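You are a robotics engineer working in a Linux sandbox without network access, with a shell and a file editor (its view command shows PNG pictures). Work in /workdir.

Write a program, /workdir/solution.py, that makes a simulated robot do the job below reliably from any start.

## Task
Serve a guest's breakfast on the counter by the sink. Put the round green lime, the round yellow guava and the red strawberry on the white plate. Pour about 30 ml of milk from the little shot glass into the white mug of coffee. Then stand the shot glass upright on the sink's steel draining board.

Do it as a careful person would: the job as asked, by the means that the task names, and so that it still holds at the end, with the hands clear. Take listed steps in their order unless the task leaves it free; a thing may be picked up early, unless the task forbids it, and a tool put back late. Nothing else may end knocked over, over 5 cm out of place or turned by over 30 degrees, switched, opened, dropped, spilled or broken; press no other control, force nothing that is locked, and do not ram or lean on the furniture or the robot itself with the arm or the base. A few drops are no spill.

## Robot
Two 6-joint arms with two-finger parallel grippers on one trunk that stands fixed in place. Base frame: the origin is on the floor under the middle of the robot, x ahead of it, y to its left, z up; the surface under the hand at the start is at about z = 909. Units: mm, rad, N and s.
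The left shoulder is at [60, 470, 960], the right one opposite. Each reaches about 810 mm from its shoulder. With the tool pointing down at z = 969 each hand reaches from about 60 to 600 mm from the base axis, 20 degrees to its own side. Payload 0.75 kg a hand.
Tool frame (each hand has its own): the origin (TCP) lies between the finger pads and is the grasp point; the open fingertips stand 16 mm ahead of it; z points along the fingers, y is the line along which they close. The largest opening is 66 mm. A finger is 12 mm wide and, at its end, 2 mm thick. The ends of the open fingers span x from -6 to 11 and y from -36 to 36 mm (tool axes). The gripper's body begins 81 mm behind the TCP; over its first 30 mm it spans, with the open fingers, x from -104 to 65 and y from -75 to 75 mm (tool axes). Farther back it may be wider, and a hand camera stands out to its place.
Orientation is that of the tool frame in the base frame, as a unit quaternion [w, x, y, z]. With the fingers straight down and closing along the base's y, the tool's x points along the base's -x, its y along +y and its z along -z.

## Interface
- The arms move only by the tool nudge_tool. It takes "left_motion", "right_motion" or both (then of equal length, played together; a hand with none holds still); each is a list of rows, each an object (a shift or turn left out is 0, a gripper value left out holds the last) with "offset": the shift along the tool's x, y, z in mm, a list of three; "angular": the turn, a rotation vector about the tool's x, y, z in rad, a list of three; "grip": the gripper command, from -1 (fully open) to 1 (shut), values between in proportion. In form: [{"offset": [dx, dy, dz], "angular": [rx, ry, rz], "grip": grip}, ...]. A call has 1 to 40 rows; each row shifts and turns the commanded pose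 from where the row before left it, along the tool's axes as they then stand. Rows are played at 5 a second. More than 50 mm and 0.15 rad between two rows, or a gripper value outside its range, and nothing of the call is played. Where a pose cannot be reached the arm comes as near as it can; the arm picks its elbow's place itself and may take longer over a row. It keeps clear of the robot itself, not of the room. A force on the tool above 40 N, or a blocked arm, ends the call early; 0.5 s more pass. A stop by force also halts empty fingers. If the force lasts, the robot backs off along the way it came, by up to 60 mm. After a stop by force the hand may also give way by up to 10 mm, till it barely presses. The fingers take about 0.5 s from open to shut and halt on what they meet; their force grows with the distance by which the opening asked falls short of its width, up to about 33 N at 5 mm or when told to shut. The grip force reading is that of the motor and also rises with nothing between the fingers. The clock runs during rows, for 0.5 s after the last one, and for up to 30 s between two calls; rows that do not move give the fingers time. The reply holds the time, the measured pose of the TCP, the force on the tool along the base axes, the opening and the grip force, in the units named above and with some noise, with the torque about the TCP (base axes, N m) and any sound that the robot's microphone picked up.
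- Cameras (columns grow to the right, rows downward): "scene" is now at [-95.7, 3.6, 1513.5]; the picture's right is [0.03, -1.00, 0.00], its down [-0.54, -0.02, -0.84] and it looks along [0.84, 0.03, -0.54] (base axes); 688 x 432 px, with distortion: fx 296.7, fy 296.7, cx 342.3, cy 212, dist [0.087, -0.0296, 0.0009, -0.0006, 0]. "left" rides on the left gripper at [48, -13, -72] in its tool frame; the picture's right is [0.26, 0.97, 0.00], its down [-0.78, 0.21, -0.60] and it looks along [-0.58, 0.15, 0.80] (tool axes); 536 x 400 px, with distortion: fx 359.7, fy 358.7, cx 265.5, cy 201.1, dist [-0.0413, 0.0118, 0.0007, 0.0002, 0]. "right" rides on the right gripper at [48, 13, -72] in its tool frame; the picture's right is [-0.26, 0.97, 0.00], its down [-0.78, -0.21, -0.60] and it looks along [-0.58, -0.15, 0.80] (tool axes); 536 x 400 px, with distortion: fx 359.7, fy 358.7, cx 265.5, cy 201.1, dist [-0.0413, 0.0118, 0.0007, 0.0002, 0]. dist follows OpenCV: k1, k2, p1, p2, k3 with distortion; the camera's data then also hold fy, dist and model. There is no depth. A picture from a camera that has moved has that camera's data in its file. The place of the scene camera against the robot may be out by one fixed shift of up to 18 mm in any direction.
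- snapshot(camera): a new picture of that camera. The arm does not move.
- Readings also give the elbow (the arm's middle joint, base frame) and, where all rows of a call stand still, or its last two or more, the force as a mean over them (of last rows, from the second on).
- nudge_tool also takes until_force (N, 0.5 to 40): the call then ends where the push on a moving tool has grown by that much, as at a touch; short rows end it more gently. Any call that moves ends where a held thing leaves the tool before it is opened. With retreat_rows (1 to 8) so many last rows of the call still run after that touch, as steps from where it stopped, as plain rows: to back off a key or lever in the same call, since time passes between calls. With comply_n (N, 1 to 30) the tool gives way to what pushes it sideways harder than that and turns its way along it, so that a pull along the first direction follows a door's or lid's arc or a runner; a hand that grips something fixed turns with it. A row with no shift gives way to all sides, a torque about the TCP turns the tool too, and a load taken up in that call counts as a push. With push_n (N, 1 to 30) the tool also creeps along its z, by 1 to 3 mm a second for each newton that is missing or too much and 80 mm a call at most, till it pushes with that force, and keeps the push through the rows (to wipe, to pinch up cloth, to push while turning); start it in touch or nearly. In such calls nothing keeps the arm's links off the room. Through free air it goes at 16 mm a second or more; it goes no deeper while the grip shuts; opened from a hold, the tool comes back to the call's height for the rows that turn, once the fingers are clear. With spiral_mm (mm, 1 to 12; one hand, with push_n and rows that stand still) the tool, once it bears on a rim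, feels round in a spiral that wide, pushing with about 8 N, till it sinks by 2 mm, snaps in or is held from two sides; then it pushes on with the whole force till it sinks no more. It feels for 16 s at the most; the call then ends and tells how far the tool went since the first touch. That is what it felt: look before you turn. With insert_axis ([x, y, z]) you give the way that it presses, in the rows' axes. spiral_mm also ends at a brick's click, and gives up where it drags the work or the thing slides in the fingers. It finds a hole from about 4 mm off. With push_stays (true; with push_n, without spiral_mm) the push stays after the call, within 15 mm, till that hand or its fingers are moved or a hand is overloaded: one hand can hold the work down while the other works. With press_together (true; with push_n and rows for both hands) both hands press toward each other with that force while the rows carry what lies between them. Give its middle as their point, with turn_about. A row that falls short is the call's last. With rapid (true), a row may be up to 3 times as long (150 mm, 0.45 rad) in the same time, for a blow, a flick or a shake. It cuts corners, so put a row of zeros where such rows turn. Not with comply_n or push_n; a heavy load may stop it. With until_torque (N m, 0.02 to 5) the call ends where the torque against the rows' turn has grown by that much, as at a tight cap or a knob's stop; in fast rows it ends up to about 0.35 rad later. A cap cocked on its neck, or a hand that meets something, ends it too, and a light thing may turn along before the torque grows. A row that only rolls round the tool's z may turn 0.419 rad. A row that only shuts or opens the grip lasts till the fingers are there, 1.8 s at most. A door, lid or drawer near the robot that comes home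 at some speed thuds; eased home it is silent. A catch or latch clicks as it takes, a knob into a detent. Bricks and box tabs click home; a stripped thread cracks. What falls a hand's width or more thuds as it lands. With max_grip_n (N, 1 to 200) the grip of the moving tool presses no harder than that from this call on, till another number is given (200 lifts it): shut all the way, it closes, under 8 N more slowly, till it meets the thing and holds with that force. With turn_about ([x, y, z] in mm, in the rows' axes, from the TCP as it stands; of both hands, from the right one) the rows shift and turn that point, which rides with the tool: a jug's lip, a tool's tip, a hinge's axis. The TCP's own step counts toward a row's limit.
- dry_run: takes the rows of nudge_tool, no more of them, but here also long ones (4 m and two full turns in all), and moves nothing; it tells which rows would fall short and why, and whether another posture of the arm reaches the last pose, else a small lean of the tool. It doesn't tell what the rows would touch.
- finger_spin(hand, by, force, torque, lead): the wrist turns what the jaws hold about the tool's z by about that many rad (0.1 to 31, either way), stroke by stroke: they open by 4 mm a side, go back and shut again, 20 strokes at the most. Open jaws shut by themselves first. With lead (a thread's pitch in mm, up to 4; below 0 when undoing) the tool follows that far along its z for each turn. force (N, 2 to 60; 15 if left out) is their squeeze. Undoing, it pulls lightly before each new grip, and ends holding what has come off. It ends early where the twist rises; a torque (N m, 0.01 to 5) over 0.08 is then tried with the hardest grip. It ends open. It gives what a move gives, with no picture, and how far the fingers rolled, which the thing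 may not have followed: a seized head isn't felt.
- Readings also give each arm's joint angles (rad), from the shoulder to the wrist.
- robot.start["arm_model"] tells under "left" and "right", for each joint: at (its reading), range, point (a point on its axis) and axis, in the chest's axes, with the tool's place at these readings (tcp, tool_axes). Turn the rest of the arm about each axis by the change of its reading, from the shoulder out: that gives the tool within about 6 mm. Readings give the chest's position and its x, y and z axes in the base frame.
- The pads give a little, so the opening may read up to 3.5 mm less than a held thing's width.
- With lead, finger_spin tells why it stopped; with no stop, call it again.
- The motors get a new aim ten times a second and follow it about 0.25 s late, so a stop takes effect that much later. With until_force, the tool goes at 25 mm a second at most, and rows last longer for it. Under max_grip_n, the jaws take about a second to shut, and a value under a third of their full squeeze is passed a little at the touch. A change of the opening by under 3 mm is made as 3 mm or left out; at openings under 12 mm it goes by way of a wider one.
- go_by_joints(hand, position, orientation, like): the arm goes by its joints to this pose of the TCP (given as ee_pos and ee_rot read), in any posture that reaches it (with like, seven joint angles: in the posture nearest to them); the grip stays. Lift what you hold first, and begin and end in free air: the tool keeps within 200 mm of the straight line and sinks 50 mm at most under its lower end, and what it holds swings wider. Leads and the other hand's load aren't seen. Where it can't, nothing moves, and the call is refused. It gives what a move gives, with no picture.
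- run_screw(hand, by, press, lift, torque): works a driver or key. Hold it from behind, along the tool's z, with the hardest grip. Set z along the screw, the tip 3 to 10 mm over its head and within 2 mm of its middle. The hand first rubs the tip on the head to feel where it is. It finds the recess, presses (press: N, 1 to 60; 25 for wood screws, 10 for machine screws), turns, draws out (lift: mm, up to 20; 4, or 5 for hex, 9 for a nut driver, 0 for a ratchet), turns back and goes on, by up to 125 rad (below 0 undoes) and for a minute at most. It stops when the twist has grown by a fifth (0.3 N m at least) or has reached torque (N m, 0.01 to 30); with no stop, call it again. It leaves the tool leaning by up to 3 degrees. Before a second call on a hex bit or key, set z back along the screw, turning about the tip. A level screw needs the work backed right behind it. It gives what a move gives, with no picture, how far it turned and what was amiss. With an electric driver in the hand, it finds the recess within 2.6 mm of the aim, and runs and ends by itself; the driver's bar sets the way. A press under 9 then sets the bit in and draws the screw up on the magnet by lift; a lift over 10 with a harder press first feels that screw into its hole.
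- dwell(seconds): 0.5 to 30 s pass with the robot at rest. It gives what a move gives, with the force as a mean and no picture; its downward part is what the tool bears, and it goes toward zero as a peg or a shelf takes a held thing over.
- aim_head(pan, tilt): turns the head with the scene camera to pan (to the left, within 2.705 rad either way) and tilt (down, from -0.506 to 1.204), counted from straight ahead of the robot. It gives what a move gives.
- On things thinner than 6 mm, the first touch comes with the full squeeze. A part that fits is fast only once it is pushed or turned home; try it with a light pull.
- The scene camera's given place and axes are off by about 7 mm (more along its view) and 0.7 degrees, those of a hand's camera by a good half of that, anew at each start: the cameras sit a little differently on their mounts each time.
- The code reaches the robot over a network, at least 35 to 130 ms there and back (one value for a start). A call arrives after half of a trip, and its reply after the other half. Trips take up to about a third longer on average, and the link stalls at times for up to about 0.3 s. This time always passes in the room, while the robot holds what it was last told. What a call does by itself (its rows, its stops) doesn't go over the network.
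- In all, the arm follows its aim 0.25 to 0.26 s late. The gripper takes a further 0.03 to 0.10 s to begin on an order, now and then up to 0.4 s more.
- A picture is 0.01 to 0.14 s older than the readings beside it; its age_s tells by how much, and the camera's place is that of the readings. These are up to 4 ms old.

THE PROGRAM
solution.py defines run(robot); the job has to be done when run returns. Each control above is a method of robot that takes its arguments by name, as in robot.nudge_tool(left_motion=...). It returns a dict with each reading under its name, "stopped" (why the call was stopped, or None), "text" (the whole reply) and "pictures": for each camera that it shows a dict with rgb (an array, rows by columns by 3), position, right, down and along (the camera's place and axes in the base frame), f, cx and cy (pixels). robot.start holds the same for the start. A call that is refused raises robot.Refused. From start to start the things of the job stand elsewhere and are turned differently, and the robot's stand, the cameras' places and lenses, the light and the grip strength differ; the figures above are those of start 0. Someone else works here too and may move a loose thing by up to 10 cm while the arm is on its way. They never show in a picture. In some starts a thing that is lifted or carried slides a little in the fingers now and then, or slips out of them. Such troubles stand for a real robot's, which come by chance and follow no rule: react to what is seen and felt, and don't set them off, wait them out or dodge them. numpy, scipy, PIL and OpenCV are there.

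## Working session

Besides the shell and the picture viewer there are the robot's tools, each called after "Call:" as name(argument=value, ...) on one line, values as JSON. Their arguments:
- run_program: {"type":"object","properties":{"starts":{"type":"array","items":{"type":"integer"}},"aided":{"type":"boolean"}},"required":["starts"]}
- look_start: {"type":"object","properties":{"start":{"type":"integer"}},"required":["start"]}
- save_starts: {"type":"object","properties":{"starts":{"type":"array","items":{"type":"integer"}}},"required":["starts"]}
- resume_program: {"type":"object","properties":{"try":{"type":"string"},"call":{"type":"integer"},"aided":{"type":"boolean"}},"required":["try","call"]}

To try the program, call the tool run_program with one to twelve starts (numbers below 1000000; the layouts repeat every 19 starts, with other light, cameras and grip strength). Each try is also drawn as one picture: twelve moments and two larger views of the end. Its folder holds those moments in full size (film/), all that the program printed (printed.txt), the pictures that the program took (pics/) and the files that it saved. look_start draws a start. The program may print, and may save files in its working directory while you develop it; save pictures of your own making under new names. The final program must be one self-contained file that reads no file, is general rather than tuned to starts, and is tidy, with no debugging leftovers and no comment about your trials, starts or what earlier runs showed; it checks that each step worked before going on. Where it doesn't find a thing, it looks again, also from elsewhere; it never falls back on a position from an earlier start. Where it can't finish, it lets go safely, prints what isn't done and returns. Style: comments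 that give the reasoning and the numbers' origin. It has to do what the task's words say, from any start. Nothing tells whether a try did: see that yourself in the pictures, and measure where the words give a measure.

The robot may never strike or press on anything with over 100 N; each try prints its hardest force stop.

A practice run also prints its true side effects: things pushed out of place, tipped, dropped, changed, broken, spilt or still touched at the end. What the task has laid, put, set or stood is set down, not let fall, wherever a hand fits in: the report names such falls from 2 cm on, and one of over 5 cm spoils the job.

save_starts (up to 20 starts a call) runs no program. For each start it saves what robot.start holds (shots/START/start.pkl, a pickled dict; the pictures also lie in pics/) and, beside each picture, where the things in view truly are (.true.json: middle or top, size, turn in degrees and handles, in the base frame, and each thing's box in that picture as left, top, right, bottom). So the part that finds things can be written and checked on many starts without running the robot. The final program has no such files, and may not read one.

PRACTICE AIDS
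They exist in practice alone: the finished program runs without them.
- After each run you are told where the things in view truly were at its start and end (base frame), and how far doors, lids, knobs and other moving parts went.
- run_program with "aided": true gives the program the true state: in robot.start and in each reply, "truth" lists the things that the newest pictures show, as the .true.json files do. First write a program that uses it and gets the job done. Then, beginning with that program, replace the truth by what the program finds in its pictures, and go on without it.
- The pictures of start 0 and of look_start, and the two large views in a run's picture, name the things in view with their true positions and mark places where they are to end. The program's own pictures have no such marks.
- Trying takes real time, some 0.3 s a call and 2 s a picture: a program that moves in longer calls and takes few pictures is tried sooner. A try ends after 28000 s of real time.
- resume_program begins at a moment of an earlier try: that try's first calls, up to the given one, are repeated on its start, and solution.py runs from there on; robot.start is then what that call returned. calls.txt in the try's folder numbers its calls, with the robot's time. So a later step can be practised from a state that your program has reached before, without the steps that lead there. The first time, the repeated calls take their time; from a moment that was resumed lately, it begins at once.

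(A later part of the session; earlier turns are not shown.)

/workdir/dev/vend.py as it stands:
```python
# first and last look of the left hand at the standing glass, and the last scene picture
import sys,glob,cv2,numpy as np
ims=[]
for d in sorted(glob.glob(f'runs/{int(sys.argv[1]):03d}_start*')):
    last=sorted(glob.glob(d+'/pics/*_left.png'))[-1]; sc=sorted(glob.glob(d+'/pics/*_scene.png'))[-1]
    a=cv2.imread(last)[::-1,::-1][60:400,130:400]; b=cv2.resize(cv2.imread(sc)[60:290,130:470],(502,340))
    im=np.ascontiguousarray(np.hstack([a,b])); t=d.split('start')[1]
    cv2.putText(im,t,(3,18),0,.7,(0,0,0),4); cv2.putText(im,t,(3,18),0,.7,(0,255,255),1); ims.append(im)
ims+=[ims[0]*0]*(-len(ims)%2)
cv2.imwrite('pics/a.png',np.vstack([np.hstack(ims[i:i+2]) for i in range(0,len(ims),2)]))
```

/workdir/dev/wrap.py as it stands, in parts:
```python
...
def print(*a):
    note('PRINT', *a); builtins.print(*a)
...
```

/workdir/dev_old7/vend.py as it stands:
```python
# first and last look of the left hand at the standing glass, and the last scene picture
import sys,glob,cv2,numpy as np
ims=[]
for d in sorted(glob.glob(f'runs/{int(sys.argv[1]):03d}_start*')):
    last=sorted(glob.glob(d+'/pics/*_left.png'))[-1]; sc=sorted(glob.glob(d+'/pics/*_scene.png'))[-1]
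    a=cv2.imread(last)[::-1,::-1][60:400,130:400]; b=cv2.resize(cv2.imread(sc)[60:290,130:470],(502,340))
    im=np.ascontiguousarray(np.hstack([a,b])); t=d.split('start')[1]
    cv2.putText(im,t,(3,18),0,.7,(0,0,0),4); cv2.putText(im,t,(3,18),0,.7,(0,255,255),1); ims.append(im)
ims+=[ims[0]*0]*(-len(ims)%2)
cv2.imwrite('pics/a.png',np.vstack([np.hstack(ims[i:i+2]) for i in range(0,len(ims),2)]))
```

Call:
run_program(starts=[98,99,101,102,103,104,105,106,107,108])

```text
start 98: the program ran to its end; ended at 130 s after 105 calls; force stops 0; side effects: none; picture: runs/047_start98/film.png
truly, at the start (base frame, mm): strawberry middle [386.0, -267.0, 937.0], turned 33.0 degrees; side plate top [323.0, -124.0, 931.0], turned 177.0 degrees; guava middle [387.0, -401.0, 946.0], turned 71.0 degrees; lime middle [268.0, -285.0, 944.0], turned -88.0 degrees; shot glass middle [285.0, 178.0, 963.0], turned -169.0 degrees; coffee mug middle [410.0, 101.0, 967.0], turned 104.0 degrees; draining board top [410.0, 335.0, 923.0], turned -90.0 degrees; lid middle [505.0, 247.0, 1158.0], turned -115.0 degrees; side plate middle [323.0, -124.0, 935.0], turned 177.0 degrees; small plate dial middle [472.0, -155.0, 974.0], turned to 0.0 degrees (shut 0.0, open 240.0); water bottle middle [505.0, 247.0, 1043.0], turned -115.0 degrees; large plate dial middle [472.0, -365.0, 974.0], turned to 0.0 degrees (shut 0.0, open 240.0); lid middle [512.0, 172.0, 1158.0], turned -85.0 degrees; water bottle middle [512.0, 172.0, 1043.0], turned -85.0 degrees; hot plate middle [590.0, -250.0, 957.0], turned -90.0 degrees; tap spout middle [687.0, 596.0, 1097.0], turned to 0.0 degrees (shut -60.0, open 45.0)
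truly, at the end (base frame, mm): strawberry middle [305.0, -141.0, 945.0], turned 14.0 degrees; side plate top [323.0, -124.0, 931.0], turned 177.0 degrees; guava middle [346.0, -150.0, 954.0], turned 92.0 degrees; lime middle [334.0, -92.0, 952.0], turned -89.0 degrees; shot glass middle [412.0, 337.0, 963.0], turned -136.0 degrees; coffee mug middle [410.0, 101.0, 967.0], turned 104.0 degrees; draining board top [410.0, 335.0, 923.0], turned -90.0 degrees; sponge middle [350.0, -590.0, 939.0]; large plate dial middle [472.0, -365.0, 974.0], turned to 0.0 degrees (shut 0.0, open 240.0); hot plate plug middle [480.0, -547.0, 940.0], turned 104.0 degrees; lid middle [505.0, 247.0, 1158.0], turned -115.0 degrees; water bottle middle [505.0, 247.0, 1043.0], turned -115.0 degrees; lid middle [512.0, 172.0, 1158.0], turned -85.0 degrees; water bottle middle [512.0, 172.0, 1043.0], turned -85.0 degrees; small plate dial middle [472.0, -155.0, 974.0], turned to 0.0 degrees (shut 0.0, open 240.0); tap spout middle [687.0, 596.0, 1097.0], turned to 0.0 degrees (shut -60.0, open 45.0)
truly, parts that move: small plate dial turns from 0 (shut) to 240 (open) degrees: 0 at the start, 0 to 0 on the way, 0 at the end; large plate dial turns from 0 (shut) to 240 (open) degrees: 0 at the start, 0 to 0 on the way, 0 at the end; tap spout turns from -60 (shut) to 45 (open) degrees: 0 at the start, 0 to 0 on the way, 0 at the end; coffee maker lid turns from 0 (shut) to 88 (open) degrees: -0 at the start, -0 to -0 on the way, -0 at the end
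Breakfast is served, with 29 ml of milk in the coffee.

start 99: the program ran to its end; ended at 137 s after 105 calls; force stops 0; side effects: none; picture: runs/047_start99/film.png
truly, at the start (base frame, mm): strawberry middle [362.0, -557.0, 937.0], turned -91.0 degrees; side plate top [440.0, -200.0, 931.0], turned -90.0 degrees; guava middle [451.0, -359.0, 946.0], turned 97.0 degrees; lime middle [375.0, -372.0, 944.0], turned 173.0 degrees; shot glass middle [389.0, 77.0, 963.0], turned -12.0 degrees; coffee mug middle [432.0, -26.0, 967.0], turned -81.0 degrees; draining board top [510.0, 235.0, 923.0], turned -90.0 degrees; side plate middle [440.0, -200.0, 935.0], turned -90.0 degrees; small plate dial middle [572.0, -255.0, 974.0], turned to 0.0 degrees (shut 0.0, open 240.0); lid middle [605.0, 147.0, 1158.0], turned -115.0 degrees
truly, at the end (base frame, mm): strawberry middle [421.0, -202.0, 945.0], turned 2.0 degrees; side plate top [440.0, -200.0, 931.0], turned -90.0 degrees; guava middle [461.0, -227.0, 954.0], turned 101.0 degrees; lime middle [437.0, -167.0, 952.0], turned -179.0 degrees; shot glass middle [523.0, 244.0, 963.0], turned 4.0 degrees; coffee mug middle [432.0, -26.0, 967.0], turned -81.0 degrees; draining board top [510.0, 235.0, 923.0], turned -90.0 degrees; large plate dial middle [572.0, -465.0, 974.0], turned to 0.0 degrees (shut 0.0, open 240.0); sponge middle [450.0, -690.0, 939.0]; side plate middle [440.0, -200.0, 935.0], turned -90.0 degrees; small plate dial middle [572.0, -255.0, 974.0], turned to 0.0 degrees (shut 0.0, open 240.0); hot plate plug middle [580.0, -646.0, 940.0], turned 104.0 degrees; lid middle [605.0, 147.0, 1158.0], turned -115.0 degrees
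truly, parts that move: small plate dial turns from 0 (shut) to 240 (open) degrees: 0 at the start, 0 to 0 on the way, 0 at the end; large plate dial turns from 0 (shut) to 240 (open) degrees: 0 at the start, 0 to 0 on the way, 0 at the end; coffee maker lid turns from 0 (shut) to 88 (open) degrees: -0 at the start, -0 to -0 on the way, -0 at the end; tap spout turns from -60 (shut) to 45 (open) degrees: 0 at the start, 0 to 0 on the way, 0 at the end; cold tap turns from 0 (shut) to 120 (open) degrees: 0 at the start, 0 to 0 on the way, 0 at the end
Breakfast is served, with 28 ml of milk in the coffee.

start 101: the program ran to its end; ended at 156 s after 117 calls; force stops 0; side effects: none; picture: runs/047_start101/film.png
truly, at the start (base frame, mm): strawberry middle [449.0, -466.0, 937.0], turned 76.0 degrees; side plate top [440.0, -200.0, 931.0], turned -90.0 degrees; guava middle [455.0, -370.0, 946.0], turned -88.0 degrees; lime middle [383.0, -389.0, 944.0], turned 27.0 degrees; shot glass middle [383.0, 10.0, 963.0], turned -47.0 degrees; coffee mug middle [511.0, -47.0, 967.0], turned 1.0 degrees; draining board top [510.0, 235.0, 923.0], turned -90.0 degrees; side plate middle [440.0, -200.0, 935.0], turned -90.0 degrees; small plate dial middle [572.0, -255.0, 974.0], turned to 0.0 degrees (shut 0.0, open 240.0); lid middle [605.0, 147.0, 1158.0], turned -115.0 degrees
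truly, at the end (base frame, mm): strawberry middle [413.0, -216.0, 945.0], turned 52.0 degrees; side plate top [440.0, -200.0, 931.0], turned -90.0 degrees; guava middle [469.0, -213.0, 954.0], turned -72.0 degrees; lime middle [431.0, -169.0, 952.0], turned 38.0 degrees; shot glass middle [509.0, 232.0, 963.0], turned -18.0 degrees; coffee mug middle [511.0, -47.0, 967.0], turned 1.0 degrees; draining board top [510.0, 235.0, 923.0], turned -90.0 degrees; large plate dial middle [572.0, -465.0, 974.0], turned to 0.0 degrees (shut 0.0, open 240.0); sponge middle [450.0, -690.0, 939.0]; side plate middle [440.0, -200.0, 935.0], turned -90.0 degrees; small plate dial middle [572.0, -255.0, 974.0], turned to 0.0 degrees (shut 0.0, open 240.0); hot plate plug middle [580.0, -647.0, 940.0], turned 104.0 degrees; lid middle [605.0, 147.0, 1158.0], turned -115.0 degrees
truly, parts that move: small plate dial turns from 0 (shut) to 240 (open) degrees: 0 at the start, 0 to 0 on the way, 0 at the end; large plate dial turns from 0 (shut) to 240 (open) degrees: 0 at the start, 0 to 0 on the way, 0 at the end; coffee maker lid turns from 0 (shut) to 88 (open) degrees: -0 at the start, -0 to -0 on the way, -0 at the end; tap spout turns from -60 (shut) to 45 (open) degrees: 0 at the start, 0 to 0 on the way, 0 at the end
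Breakfast is served, with 31 ml of milk in the coffee.

start 102: the program ran to its end; ended at 133 s after 101 calls; force stops 0; side effects: none; picture: runs/047_start102/film.png
truly, at the start (base frame, mm): strawberry middle [360.0, -437.0, 937.0], turned 15.0 degrees; side plate top [390.0, -100.0, 931.0], turned -90.0 degrees; guava middle [382.0, -342.0, 946.0], turned -14.0 degrees; lime middle [387.0, -244.0, 944.0], turned -153.0 degrees; shot glass middle [420.0, 208.0, 963.0], turned -85.0 degrees; coffee mug middle [374.0, 94.0, 967.0], turned -64.0 degrees; draining board top [460.0, 335.0, 923.0], turned -90.0 degrees; side plate middle [390.0, -100.0, 935.0], turned -90.0 degrees; lid middle [555.0, 247.0, 1158.0], turned -115.0 degrees; water bottle middle [555.0, 247.0, 1043.0], turned -115.0 degrees; small plate dial middle [522.0, -155.0, 974.0], turned to 0.0 degrees (shut 0.0, open 240.0); lid middle [562.0, 172.0, 1158.0], turned -85.0 degrees; water bottle middle [562.0, 172.0, 1043.0], turned -85.0 degrees; large plate dial middle [522.0, -365.0, 974.0], turned to 0.0 degrees (shut 0.0, open 240.0)
truly, at the end (base frame, mm): strawberry middle [363.0, -100.0, 945.0], turned 5.0 degrees; side plate top [390.0, -98.0, 931.0], turned -91.0 degrees; guava middle [395.0, -130.0, 954.0], turned 47.0 degrees; lime middle [385.0, -71.0, 952.0], turned -153.0 degrees; shot glass middle [462.0, 337.0, 963.0], turned -47.0 degrees; coffee mug middle [374.0, 94.0, 967.0], turned -64.0 degrees; draining board top [460.0, 335.0, 923.0], turned -90.0 degrees; sponge middle [400.0, -590.0, 939.0]; large plate dial middle [522.0, -365.0, 974.0], turned to 0.0 degrees (shut 0.0, open 240.0); hot plate plug middle [530.0, -547.0, 940.0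], turned 104.0 degrees; lid middle [555.0, 247.0, 1158.0], turned -115.0 degrees; water bottle middle [555.0, 247.0, 1043.0], turned -115.0 degrees; lid middle [562.0, 172.0, 1158.0], turned -85.0 degrees; water bottle middle [562.0, 172.0, 1043.0], turned -85.0 degrees; small plate dial middle [522.0, -155.0, 974.0], turned to 0.0 degrees (shut 0.0, open 240.0); side plate middle [390.0, -98.0, 935.0], turned -91.0 degrees
truly, parts that move: small plate dial turns from 0 (shut) to 240 (open) degrees: 0 at the start, 0 to 0 on the way, 0 at the end; large plate dial turns from 0 (shut) to 240 (open) degrees: 0 at the start, 0 to 0 on the way, 0 at the end; coffee maker lid turns from 0 (shut) to 88 (open) degrees: -0 at the start, -0 to -0 on the way, -0 at the end; tap spout turns from -60 (shut) to 45 (open) degrees: 0 at the start, 0 to 0 on the way, 0 at the end
Breakfast is served, with 29 ml of milk in the coffee.

start 103: the program ran to its end; ended at 144 s after 112 calls; force stops 0; side effects: none; picture: runs/047_start103/film.png
truly, at the start (base frame, mm): strawberry middle [477.0, -478.0, 937.0], turned -69.0 degrees; side plate top [533.0, -112.0, 931.0], turned 4.0 degrees; guava middle [609.0, -328.0, 946.0], turned -125.0 degrees; lime middle [495.0, -280.0, 944.0], turned -14.0 degrees; shot glass middle [594.0, 164.0, 963.0], turned -51.0 degrees; coffee mug middle [567.0, 54.0, 967.0], turned 6.0 degrees; draining board top [610.0, 335.0, 923.0], turned -90.0 degrees; side plate middle [533.0, -112.0, 935.0], turned 4.0 degrees
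truly, at the end (base frame, mm): strawberry middle [498.0, -128.0, 947.0], turned 19.0 degrees; side plate top [532.0, -111.0, 931.0], turned 3.0 degrees; guava middle [556.0, -113.0, 954.0], turned -60.0 degrees; lime middle [520.0, -73.0, 952.0], turned 40.0 degrees; shot glass middle [605.0, 333.0, 963.0], turned -35.0 degrees; coffee mug middle [567.0, 54.0, 967.0], turned 6.0 degrees; draining board top [610.0, 335.0, 923.0], turned -90.0 degrees; sponge middle [550.0, -590.0, 939.0]; large plate dial middle [672.0, -365.0, 974.0], turned to 0.0 degrees (shut 0.0, open 240.0); hot plate plug middle [680.0, -547.0, 940.0], turned 104.0 degrees
truly, parts that move: large plate dial turns from 0 (shut) to 240 (open) degrees: 0 at the start, 0 to 0 on the way, 0 at the end; small plate dial turns from 0 (shut) to 240 (open) degrees: 0 at the start, 0 to 0 on the way, 0 at the end; coffee maker lid turns from 0 (shut) to 88 (open) degrees: -0 at the start, -0 to -0 on the way, -0 at the end; tap spout turns from -60 (shut) to 45 (open) degrees: 0 at the start, 0 to 0 on the way, 0 at the end
Breakfast is served, with 29 ml of milk in the coffee.

start 104: the program ran to its end; ended at 140 s after 116 calls; force stops 0; side effects: none; picture: runs/047_start104/film.png
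truly, at the start (base frame, mm): strawberry middle [328.0, -436.0, 937.0], turned 109.0 degrees; side plate top [377.0, -115.0, 931.0], turned -2.0 degrees; guava middle [444.0, -419.0, 946.0], turned -168.0 degrees; lime middle [398.0, -267.0, 944.0], turned 162.0 degrees; shot glass middle [388.0, 159.0, 963.0], turned -122.0 degrees; coffee mug middle [457.0, 50.0, 967.0], turned 0.0 degrees; draining board top [460.0, 285.0, 923.0], turned -90.0 degrees; side plate middle [377.0, -115.0, 935.0], turned -2.0 degrees; small plate dial middle [522.0, -205.0, 974.0], turned to 0.0 degrees (shut 0.0, open 240.0); lid middle [555.0, 197.0, 1158.0], turned -115.0 degrees; water bottle middle [555.0, 197.0, 1043.0], turned -115.0 degrees; large plate dial middle [522.0, -415.0, 974.0], turned to 0.0 degrees (shut 0.0, open 240.0); lid middle [562.0, 122.0, 1158.0], turned -85.0 degrees; tap spout middle [737.0, 546.0, 1097.0], turned to 0.0 degrees (shut -60.0, open 45.0)
truly, at the end (base frame, mm): strawberry middle [347.0, -128.0, 945.0], turned -128.0 degrees; side plate top [377.0, -115.0, 931.0], turned -2.0 degrees; guava middle [400.0, -127.0, 954.0], turned -171.0 degrees; lime middle [367.0, -85.0, 952.0], turned 170.0 degrees; shot glass middle [468.0, 286.0, 963.0], turned -102.0 degrees; coffee mug middle [457.0, 50.0, 967.0], turned 0.0 degrees; draining board top [460.0, 285.0, 923.0], turned -90.0 degrees; large plate dial middle [522.0, -415.0, 974.0], turned to 0.0 degrees (shut 0.0, open 240.0); sponge middle [400.0, -640.0, 939.0]; hot plate plug middle [530.0, -596.0, 940.0], turned 104.0 degrees; lid middle [555.0, 197.0, 1158.0], turned -115.0 degrees; small plate dial middle [522.0, -205.0, 974.0], turned to 0.0 degrees (shut 0.0, open 240.0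); water bottle middle [555.0, 197.0, 1043.0], turned -115.0 degrees; side plate middle [377.0, -115.0, 935.0], turned -2.0 degrees; hot plate middle [640.0, -300.0, 957.0], turned -90.0 degrees; lid middle [562.0, 122.0, 1158.0], turned -85.0 degrees
truly, parts that move: small plate dial turns from 0 (shut) to 240 (open) degrees: 0 at the start, 0 to 0 on the way, 0 at the end; large plate dial turns from 0 (shut) to 240 (open) degrees: 0 at the start, 0 to 0 on the way, 0 at the end; tap spout turns from -60 (shut) to 45 (open) degrees: 0 at the start, 0 to 0 on the way, 0 at the end; coffee maker lid turns from 0 (shut) to 88 (open) degrees: -0 at the start, -0 to -0 on the way, -0 at the end
Breakfast is served, with 28 ml of milk in the coffee.

start 105: the program ran to its end; ended at 147 s after 127 calls; force stops 0; side effects: none; picture: runs/047_start105/film.png
truly, at the start (base frame, mm): strawberry middle [457.0, -371.0, 937.0], turned 129.0 degrees; side plate top [425.0, -91.0, 931.0], turned 6.0 degrees; guava middle [504.0, -247.0, 946.0], turned 79.0 degrees; lime middle [430.0, -230.0, 944.0], turned 1.0 degrees; shot glass middle [457.0, 207.0, 963.0], turned -141.0 degrees; coffee mug middle [445.0, 92.0, 967.0], turned -18.0 degrees; draining board top [510.0, 335.0, 923.0], turned -90.0 degrees; sponge middle [450.0, -590.0, 939.0]; large plate dial middle [572.0, -365.0, 974.0], turned to 0.0 degrees (shut 0.0, open 240.0); hot plate plug middle [580.0, -546.0, 940.0], turned 104.0 degrees; lid middle [605.0, 247.0, 1158.0], turned -115.0 degrees; water bottle middle [605.0, 247.0, 1043.0], turned -115.0 degrees; lid middle [612.0, 172.0, 1158.0], turned -85.0 degrees
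truly, at the end (base frame, mm): strawberry middle [400.0, -102.0, 945.0], turned -167.0 degrees; side plate top [425.0, -91.0, 931.0], turned 7.0 degrees; guava middle [449.0, -101.0, 954.0], turned 115.0 degrees; lime middle [408.0, -43.0, 951.0], turned 43.0 degrees; shot glass middle [509.0, 342.0, 963.0], turned -124.0 degrees; coffee mug middle [445.0, 92.0, 967.0], turned -18.0 degrees; draining board top [510.0, 335.0, 923.0], turned -90.0 degrees; sponge middle [450.0, -590.0, 939.0]; large plate dial middle [572.0, -365.0, 974.0], turned to 0.0 degrees (shut 0.0, open 240.0); hot plate plug middle [580.0, -546.0, 940.0], turned 104.0 degrees; lid middle [605.0, 247.0, 1158.0], turned -115.0 degrees; water bottle middle [605.0, 247.0, 1043.0], turned -115.0 degrees; lid middle [612.0, 172.0, 1158.0], turned -85.0 degrees; water bottle middle [612.0, 172.0, 1043.0], turned -85.0 degrees
truly, parts that move: large plate dial turns from 0 (shut) to 240 (open) degrees: 0 at the start, 0 to 0 on the way, 0 at the end; small plate dial turns from 0 (shut) to 240 (open) degrees: 0 at the start, 0 to 0 on the way, 0 at the end; coffee maker lid turns from 0 (shut) to 88 (open) degrees: -0 at the start, -0 to -0 on the way, -0 at the end; tap spout turns from -60 (shut) to 45 (open) degrees: 0 at the start, 0 to 0 on the way, 0 at the end; cold tap turns from 0 (shut) to 120 (open) degrees: 0 at the start, 0 to 0 on the way, 0 at the end
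Breakfast is served, with 29 ml of milk in the coffee.

start 106: the program ran to its end; ended at 143 s after 108 calls; force stops 0; side effects: none; picture: runs/047_start106/film.png
truly, at the start (base frame, mm): strawberry middle [440.0, -468.0, 937.0], turned -13.0 degrees; side plate top [383.0, -232.0, 931.0], turned -3.0 degrees; guava middle [360.0, -462.0, 946.0], turned 106.0 degrees; lime middle [331.0, -385.0, 944.0], turned -167.0 degrees; shot glass middle [337.0, 104.0, 963.0], turned -66.0 degrees; coffee mug middle [405.0, -2.0, 967.0], turned 150.0 degrees; draining board top [460.0, 235.0, 923.0], turned -90.0 degrees; side plate middle [383.0, -232.0, 935.0], turned -3.0 degrees; small plate dial middle [522.0, -255.0, 974.0], turned to 0.0 degrees (shut 0.0, open 240.0); large plate dial middle [522.0, -465.0, 974.0], turned to 0.0 degrees (shut 0.0, open 240.0); lid middle [555.0, 147.0, 1158.0], turned -115.0 degrees; water bottle middle [555.0, 147.0, 1043.0], turned -115.0 degrees; hot plate middle [640.0, -350.0, 957.0], turned -90.0 degrees; tap spout middle [737.0, 496.0, 1097.0], turned to 0.0 degrees (shut -60.0, open 45.0)
truly, at the end (base frame, mm): strawberry middle [361.0, -252.0, 945.0], turned 24.0 degrees; side plate top [383.0, -232.0, 931.0], turned -3.0 degrees; guava middle [414.0, -246.0, 954.0], turned 108.0 degrees; lime middle [374.0, -197.0, 952.0], turned -159.0 degrees; shot glass middle [462.0, 230.0, 963.0], turned -45.0 degrees; coffee mug middle [405.0, -2.0, 967.0], turned 150.0 degrees; draining board top [460.0, 235.0, 923.0], turned -90.0 degrees; large plate dial middle [522.0, -465.0, 974.0], turned to 0.0 degrees (shut 0.0, open 240.0); sponge middle [400.0, -690.0, 939.0]; side plate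 middle [383.0, -232.0, 935.0], turned -3.0 degrees; hot plate plug middle [530.0, -647.0, 940.0], turned 104.0 degrees; small plate dial middle [522.0, -255.0, 974.0], turned to 0.0 degrees (shut 0.0, open 240.0); lid middle [555.0, 147.0, 1158.0], turned -115.0 degrees; hot plate middle [640.0, -350.0, 957.0], turned -90.0 degrees; water bottle middle [555.0, 147.0, 1043.0], turned -115.0 degrees; tap spout middle [737.0, 496.0, 1097.0], turned to 0.0 degrees (shut -60.0, open 45.0)
truly, parts that move: small plate dial turns from 0 (shut) to 240 (open) degrees: 0 at the start, 0 to 0 on the way, 0 at the end; large plate dial turns from 0 (shut) to 240 (open) degrees: 0 at the start, 0 to 0 on the way, 0 at the end; tap spout turns from -60 (shut) to 45 (open) degrees: 0 at the start, 0 to 0 on the way, 0 at the end; coffee maker lid turns from 0 (shut) to 88 (open) degrees: -0 at the start, -0 to -0 on the way, -0 at the end
Breakfast is served, with 32 ml of milk in the coffee.

start 107: the program ran to its end; ended at 141 s after 107 calls; force stops 0; side effects: none; picture: runs/047_start107/film.png
truly, at the start (base frame, mm): strawberry middle [318.0, -584.0, 937.0], turned -131.0 degrees; side plate top [390.0, -200.0, 931.0], turned -90.0 degrees; guava middle [450.0, -425.0, 946.0], turned 67.0 degrees; lime middle [331.0, -346.0, 944.0], turned 46.0 degrees; shot glass middle [330.0, 35.0, 963.0], turned -37.0 degrees; coffee mug middle [456.0, 0.0, 967.0], turned 72.0 degrees; draining board top [460.0, 235.0, 923.0], turned -90.0 degrees; side plate middle [390.0, -200.0, 935.0], turned -90.0 degrees; small plate dial middle [522.0, -255.0, 974.0], turned to 0.0 degrees (shut 0.0, open 240.0); large plate dial middle [522.0, -465.0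, 974.0], turned to 0.0 degrees (shut 0.0, open 240.0); lid middle [555.0, 147.0, 1158.0], turned -115.0 degrees; water bottle middle [555.0, 147.0, 1043.0], turned -115.0 degrees; hot plate middle [640.0, -350.0, 957.0], turned -90.0 degrees; tap spout middle [737.0, 496.0, 1097.0], turned to 0.0 degrees (shut -60.0, open 45.0); lid middle [562.0, 72.0, 1158.0], turned -85.0 degrees
truly, at the end (base frame, mm): strawberry middle [358.0, -225.0, 946.0], turned -40.0 degrees; side plate top [390.0, -200.0, 931.0], turned -90.0 degrees; guava middle [408.0, -229.0, 954.0], turned 125.0 degrees; lime middle [386.0, -169.0, 952.0], turned 56.0 degrees; shot glass middle [457.0, 234.0, 963.0], turned -9.0 degrees; coffee mug middle [456.0, 0.0, 967.0], turned 72.0 degrees; draining board top [460.0, 235.0, 923.0], turned -90.0 degrees; large plate dial middle [522.0, -465.0, 974.0], turned to 0.0 degrees (shut 0.0, open 240.0); sponge middle [400.0, -690.0, 939.0]; hot plate plug middle [530.0, -647.0, 940.0], turned 104.0 degrees; small plate dial middle [522.0, -255.0, 974.0], turned to 0.0 degrees (shut 0.0, open 240.0); side plate middle [390.0, -200.0, 935.0], turned -90.0 degrees; lid middle [555.0, 147.0, 1158.0], turned -115.0 degrees; hot plate middle [640.0, -350.0, 957.0], turned -90.0 degrees; water bottle middle [555.0, 147.0, 1043.0], turned -115.0 degrees; tap spout middle [737.0, 496.0, 1097.0], turned to 0.0 degrees (shut -60.0, open 45.0)
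truly, parts that move: small plate dial turns from 0 (shut) to 240 (open) degrees: 0 at the start, 0 to 0 on the way, 0 at the end; large plate dial turns from 0 (shut) to 240 (open) degrees: 0 at the start, 0 to 0 on the way, 0 at the end; tap spout turns from -60 (shut) to 45 (open) degrees: 0 at the start, 0 to 0 on the way, 0 at the end; coffee maker lid turns from 0 (shut) to 88 (open) degrees: -0 at the start, -0 to -0 on the way, -0 at the end
Breakfast is served, with 31 ml of milk in the coffee.

start 108: the program ran to its end; ended at 144 s after 114 calls; force stops 0; side effects: none; picture: runs/047_start108/film.png
truly, at the start (base frame, mm): strawberry middle [488.0, -359.0, 937.0], turned 100.0 degrees; side plate top [540.0, -100.0, 931.0], turned -90.0 degrees; guava middle [575.0, -273.0, 946.0], turned 10.0 degrees; lime middle [467.0, -245.0, 944.0], turned -129.0 degrees; shot glass middle [578.0, 185.0, 963.0], turned -71.0 degrees; coffee mug middle [543.0, 81.0, 967.0], turned -156.0 degrees; draining board top [610.0, 335.0, 923.0], turned -90.0 degrees; sponge middle [550.0, -590.0, 939.0]; large plate dial middle [672.0, -365.0, 974.0], turned to 0.0 degrees (shut 0.0, open 240.0); hot plate plug middle [680.0, -546.0, 940.0], turned 104.0 degrees
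truly, at the end (base frame, mm): strawberry middle [513.0, -106.0, 945.0], turned 21.0 degrees; side plate top [540.0, -100.0, 931.0], turned -90.0 degrees; guava middle [546.0, -126.0, 954.0], turned 24.0 degrees; lime middle [541.0, -80.0, 952.0], turned -119.0 degrees; shot glass middle [614.0, 328.0, 963.0], turned -38.0 degrees; coffee mug middle [543.0, 81.0, 967.0], turned -156.0 degrees; draining board top [610.0, 335.0, 923.0], turned -90.0 degrees; sponge middle [550.0, -590.0, 939.0]; large plate dial middle [672.0, -365.0, 974.0], turned to 0.0 degrees (shut 0.0, open 240.0); hot plate plug middle [680.0, -546.0, 940.0], turned 104.0 degrees
truly, parts that move: large plate dial turns from 0 (shut) to 240 (open) degrees: 0 at the start, 0 to 0 on the way, 0 at the end; small plate dial turns from 0 (shut) to 240 (open) degrees: 0 at the start, 0 to 0 on the way, 0 at the end; coffee maker lid turns from 0 (shut) to 88 (open) degrees: -0 at the start, -0 to -0 on the way, -0 at the end; tap spout turns from -60 (shut) to 45 (open) degrees: 0 at the start, 0 to 0 on the way, 0 at the end
Breakfast is served, with 28 ml of milk in the coffee.
```

```bash
cd /workdir && python3 dev/vend.py 47; cmp solution.py runs/047_start108/solution.py && echo "final = tested"; grep -n "^import\|^from\|open(\|pickle\|truth\|imwrite" solution.py; grep -n -i "trial\|debug\|TODO\|earlier run\|start [0-9]" solution.py; grep -c "print(" solution.py; sed -n 1,16p solution.py; tail -26 solution.py
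```

```text
final = tested
8:import math
9:from contextlib import suppress
11:import cv2
12:import numpy as np
13:from scipy.optimize import brentq
14:from scipy.spatial.transform import Rotation
6
"""Serve breakfast: fruit on the plate, 30 ml of milk in the coffee, glass on the draining board.

The scene camera finds things to within a centimetre or two. The hand cameras then measure them
against the fingers, from close by, where the few degrees that a hand is off no longer count.
The right hand moves the fruit; the left hand pours in steps and reads the milk's level between.
Units: mm, ml, N and rad, in the base frame unless said otherwise.
"""
import math
from contextlib import suppress

import cv2
import numpy as np
from scipy.optimize import brentq
from scipy.spatial.transform import Rotation

# ---------------------------------------------------------------------------------------------


# ---------------------------------------------------------------------------------------------

def run(robot):
    room = Room()
    left, right = Arm(robot, "left"), Arm(robot, "right")
    lookout = Lookout(robot, room, left, right)
    fruit, milk = FruitServer(right, room, lookout), MilkServer(left, room, lookout)
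    # The second round of the fruit parks both hands and sees that the plate is still as it should be.
    for step in (fruit.serve, milk.serve, fruit.serve):
        try:
            step()
        except Trouble as trouble:
            print(f"Giving up a step: {trouble}.")
    not_done = [f"the {name} is not seen on the plate" for name in fruit.missing()]
    if abs(milk.poured() - milk.WANTED) > 2 * milk.CLOSE_ENOUGH:
        not_done.append(f"{milk.poured():.0f} ml of milk are poured, not {milk.WANTED:.0f}")
    if not milk.stands:
        not_done.append("the glass is not seen standing on the draining board")
    if milk.spilt:
        not_done.append(f"about {milk.spilt:.0f} ml of milk were spilt when the glass slipped")
    if not_done:
        print("Not done as asked: " + "; ".join(not_done) + ".")
    else:
        print(f"Breakfast is served, with {milk.poured():.0f} ml of milk in the coffee.")
```

View /workdir/pics/a.png

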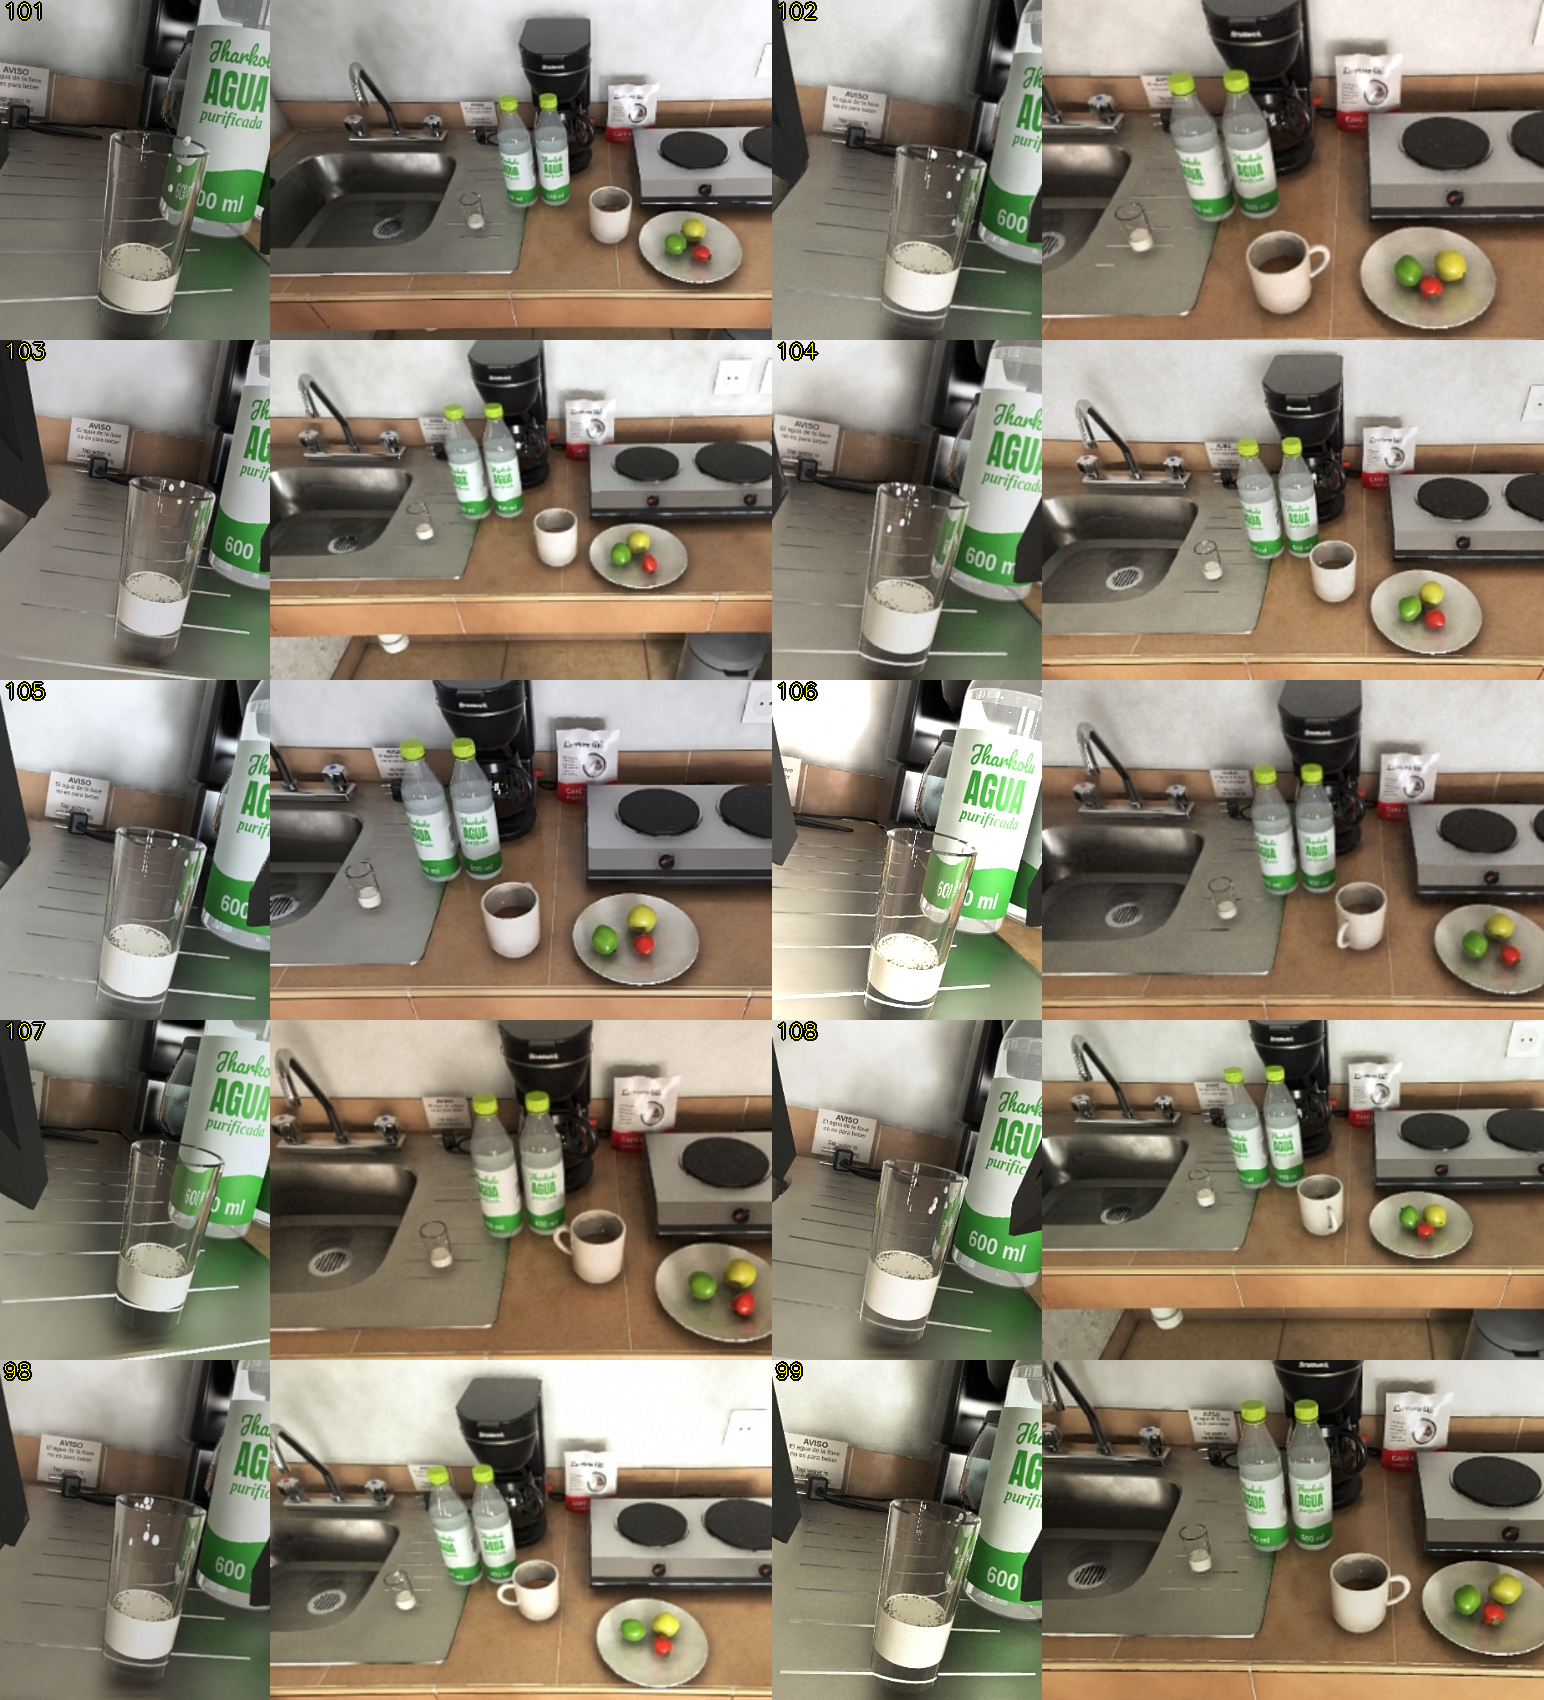

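```bash
cd /workdir && cmp solution.py sol_046.py && echo identical && python3 -m py_compile solution.py && echo compiles && wc -l solution.py && grep -nE "open\(|imread|imwrite|pickle|np\.load|np\.save|truth" solution.py | head
```

```text
identical
compiles
1727 solution.py
```

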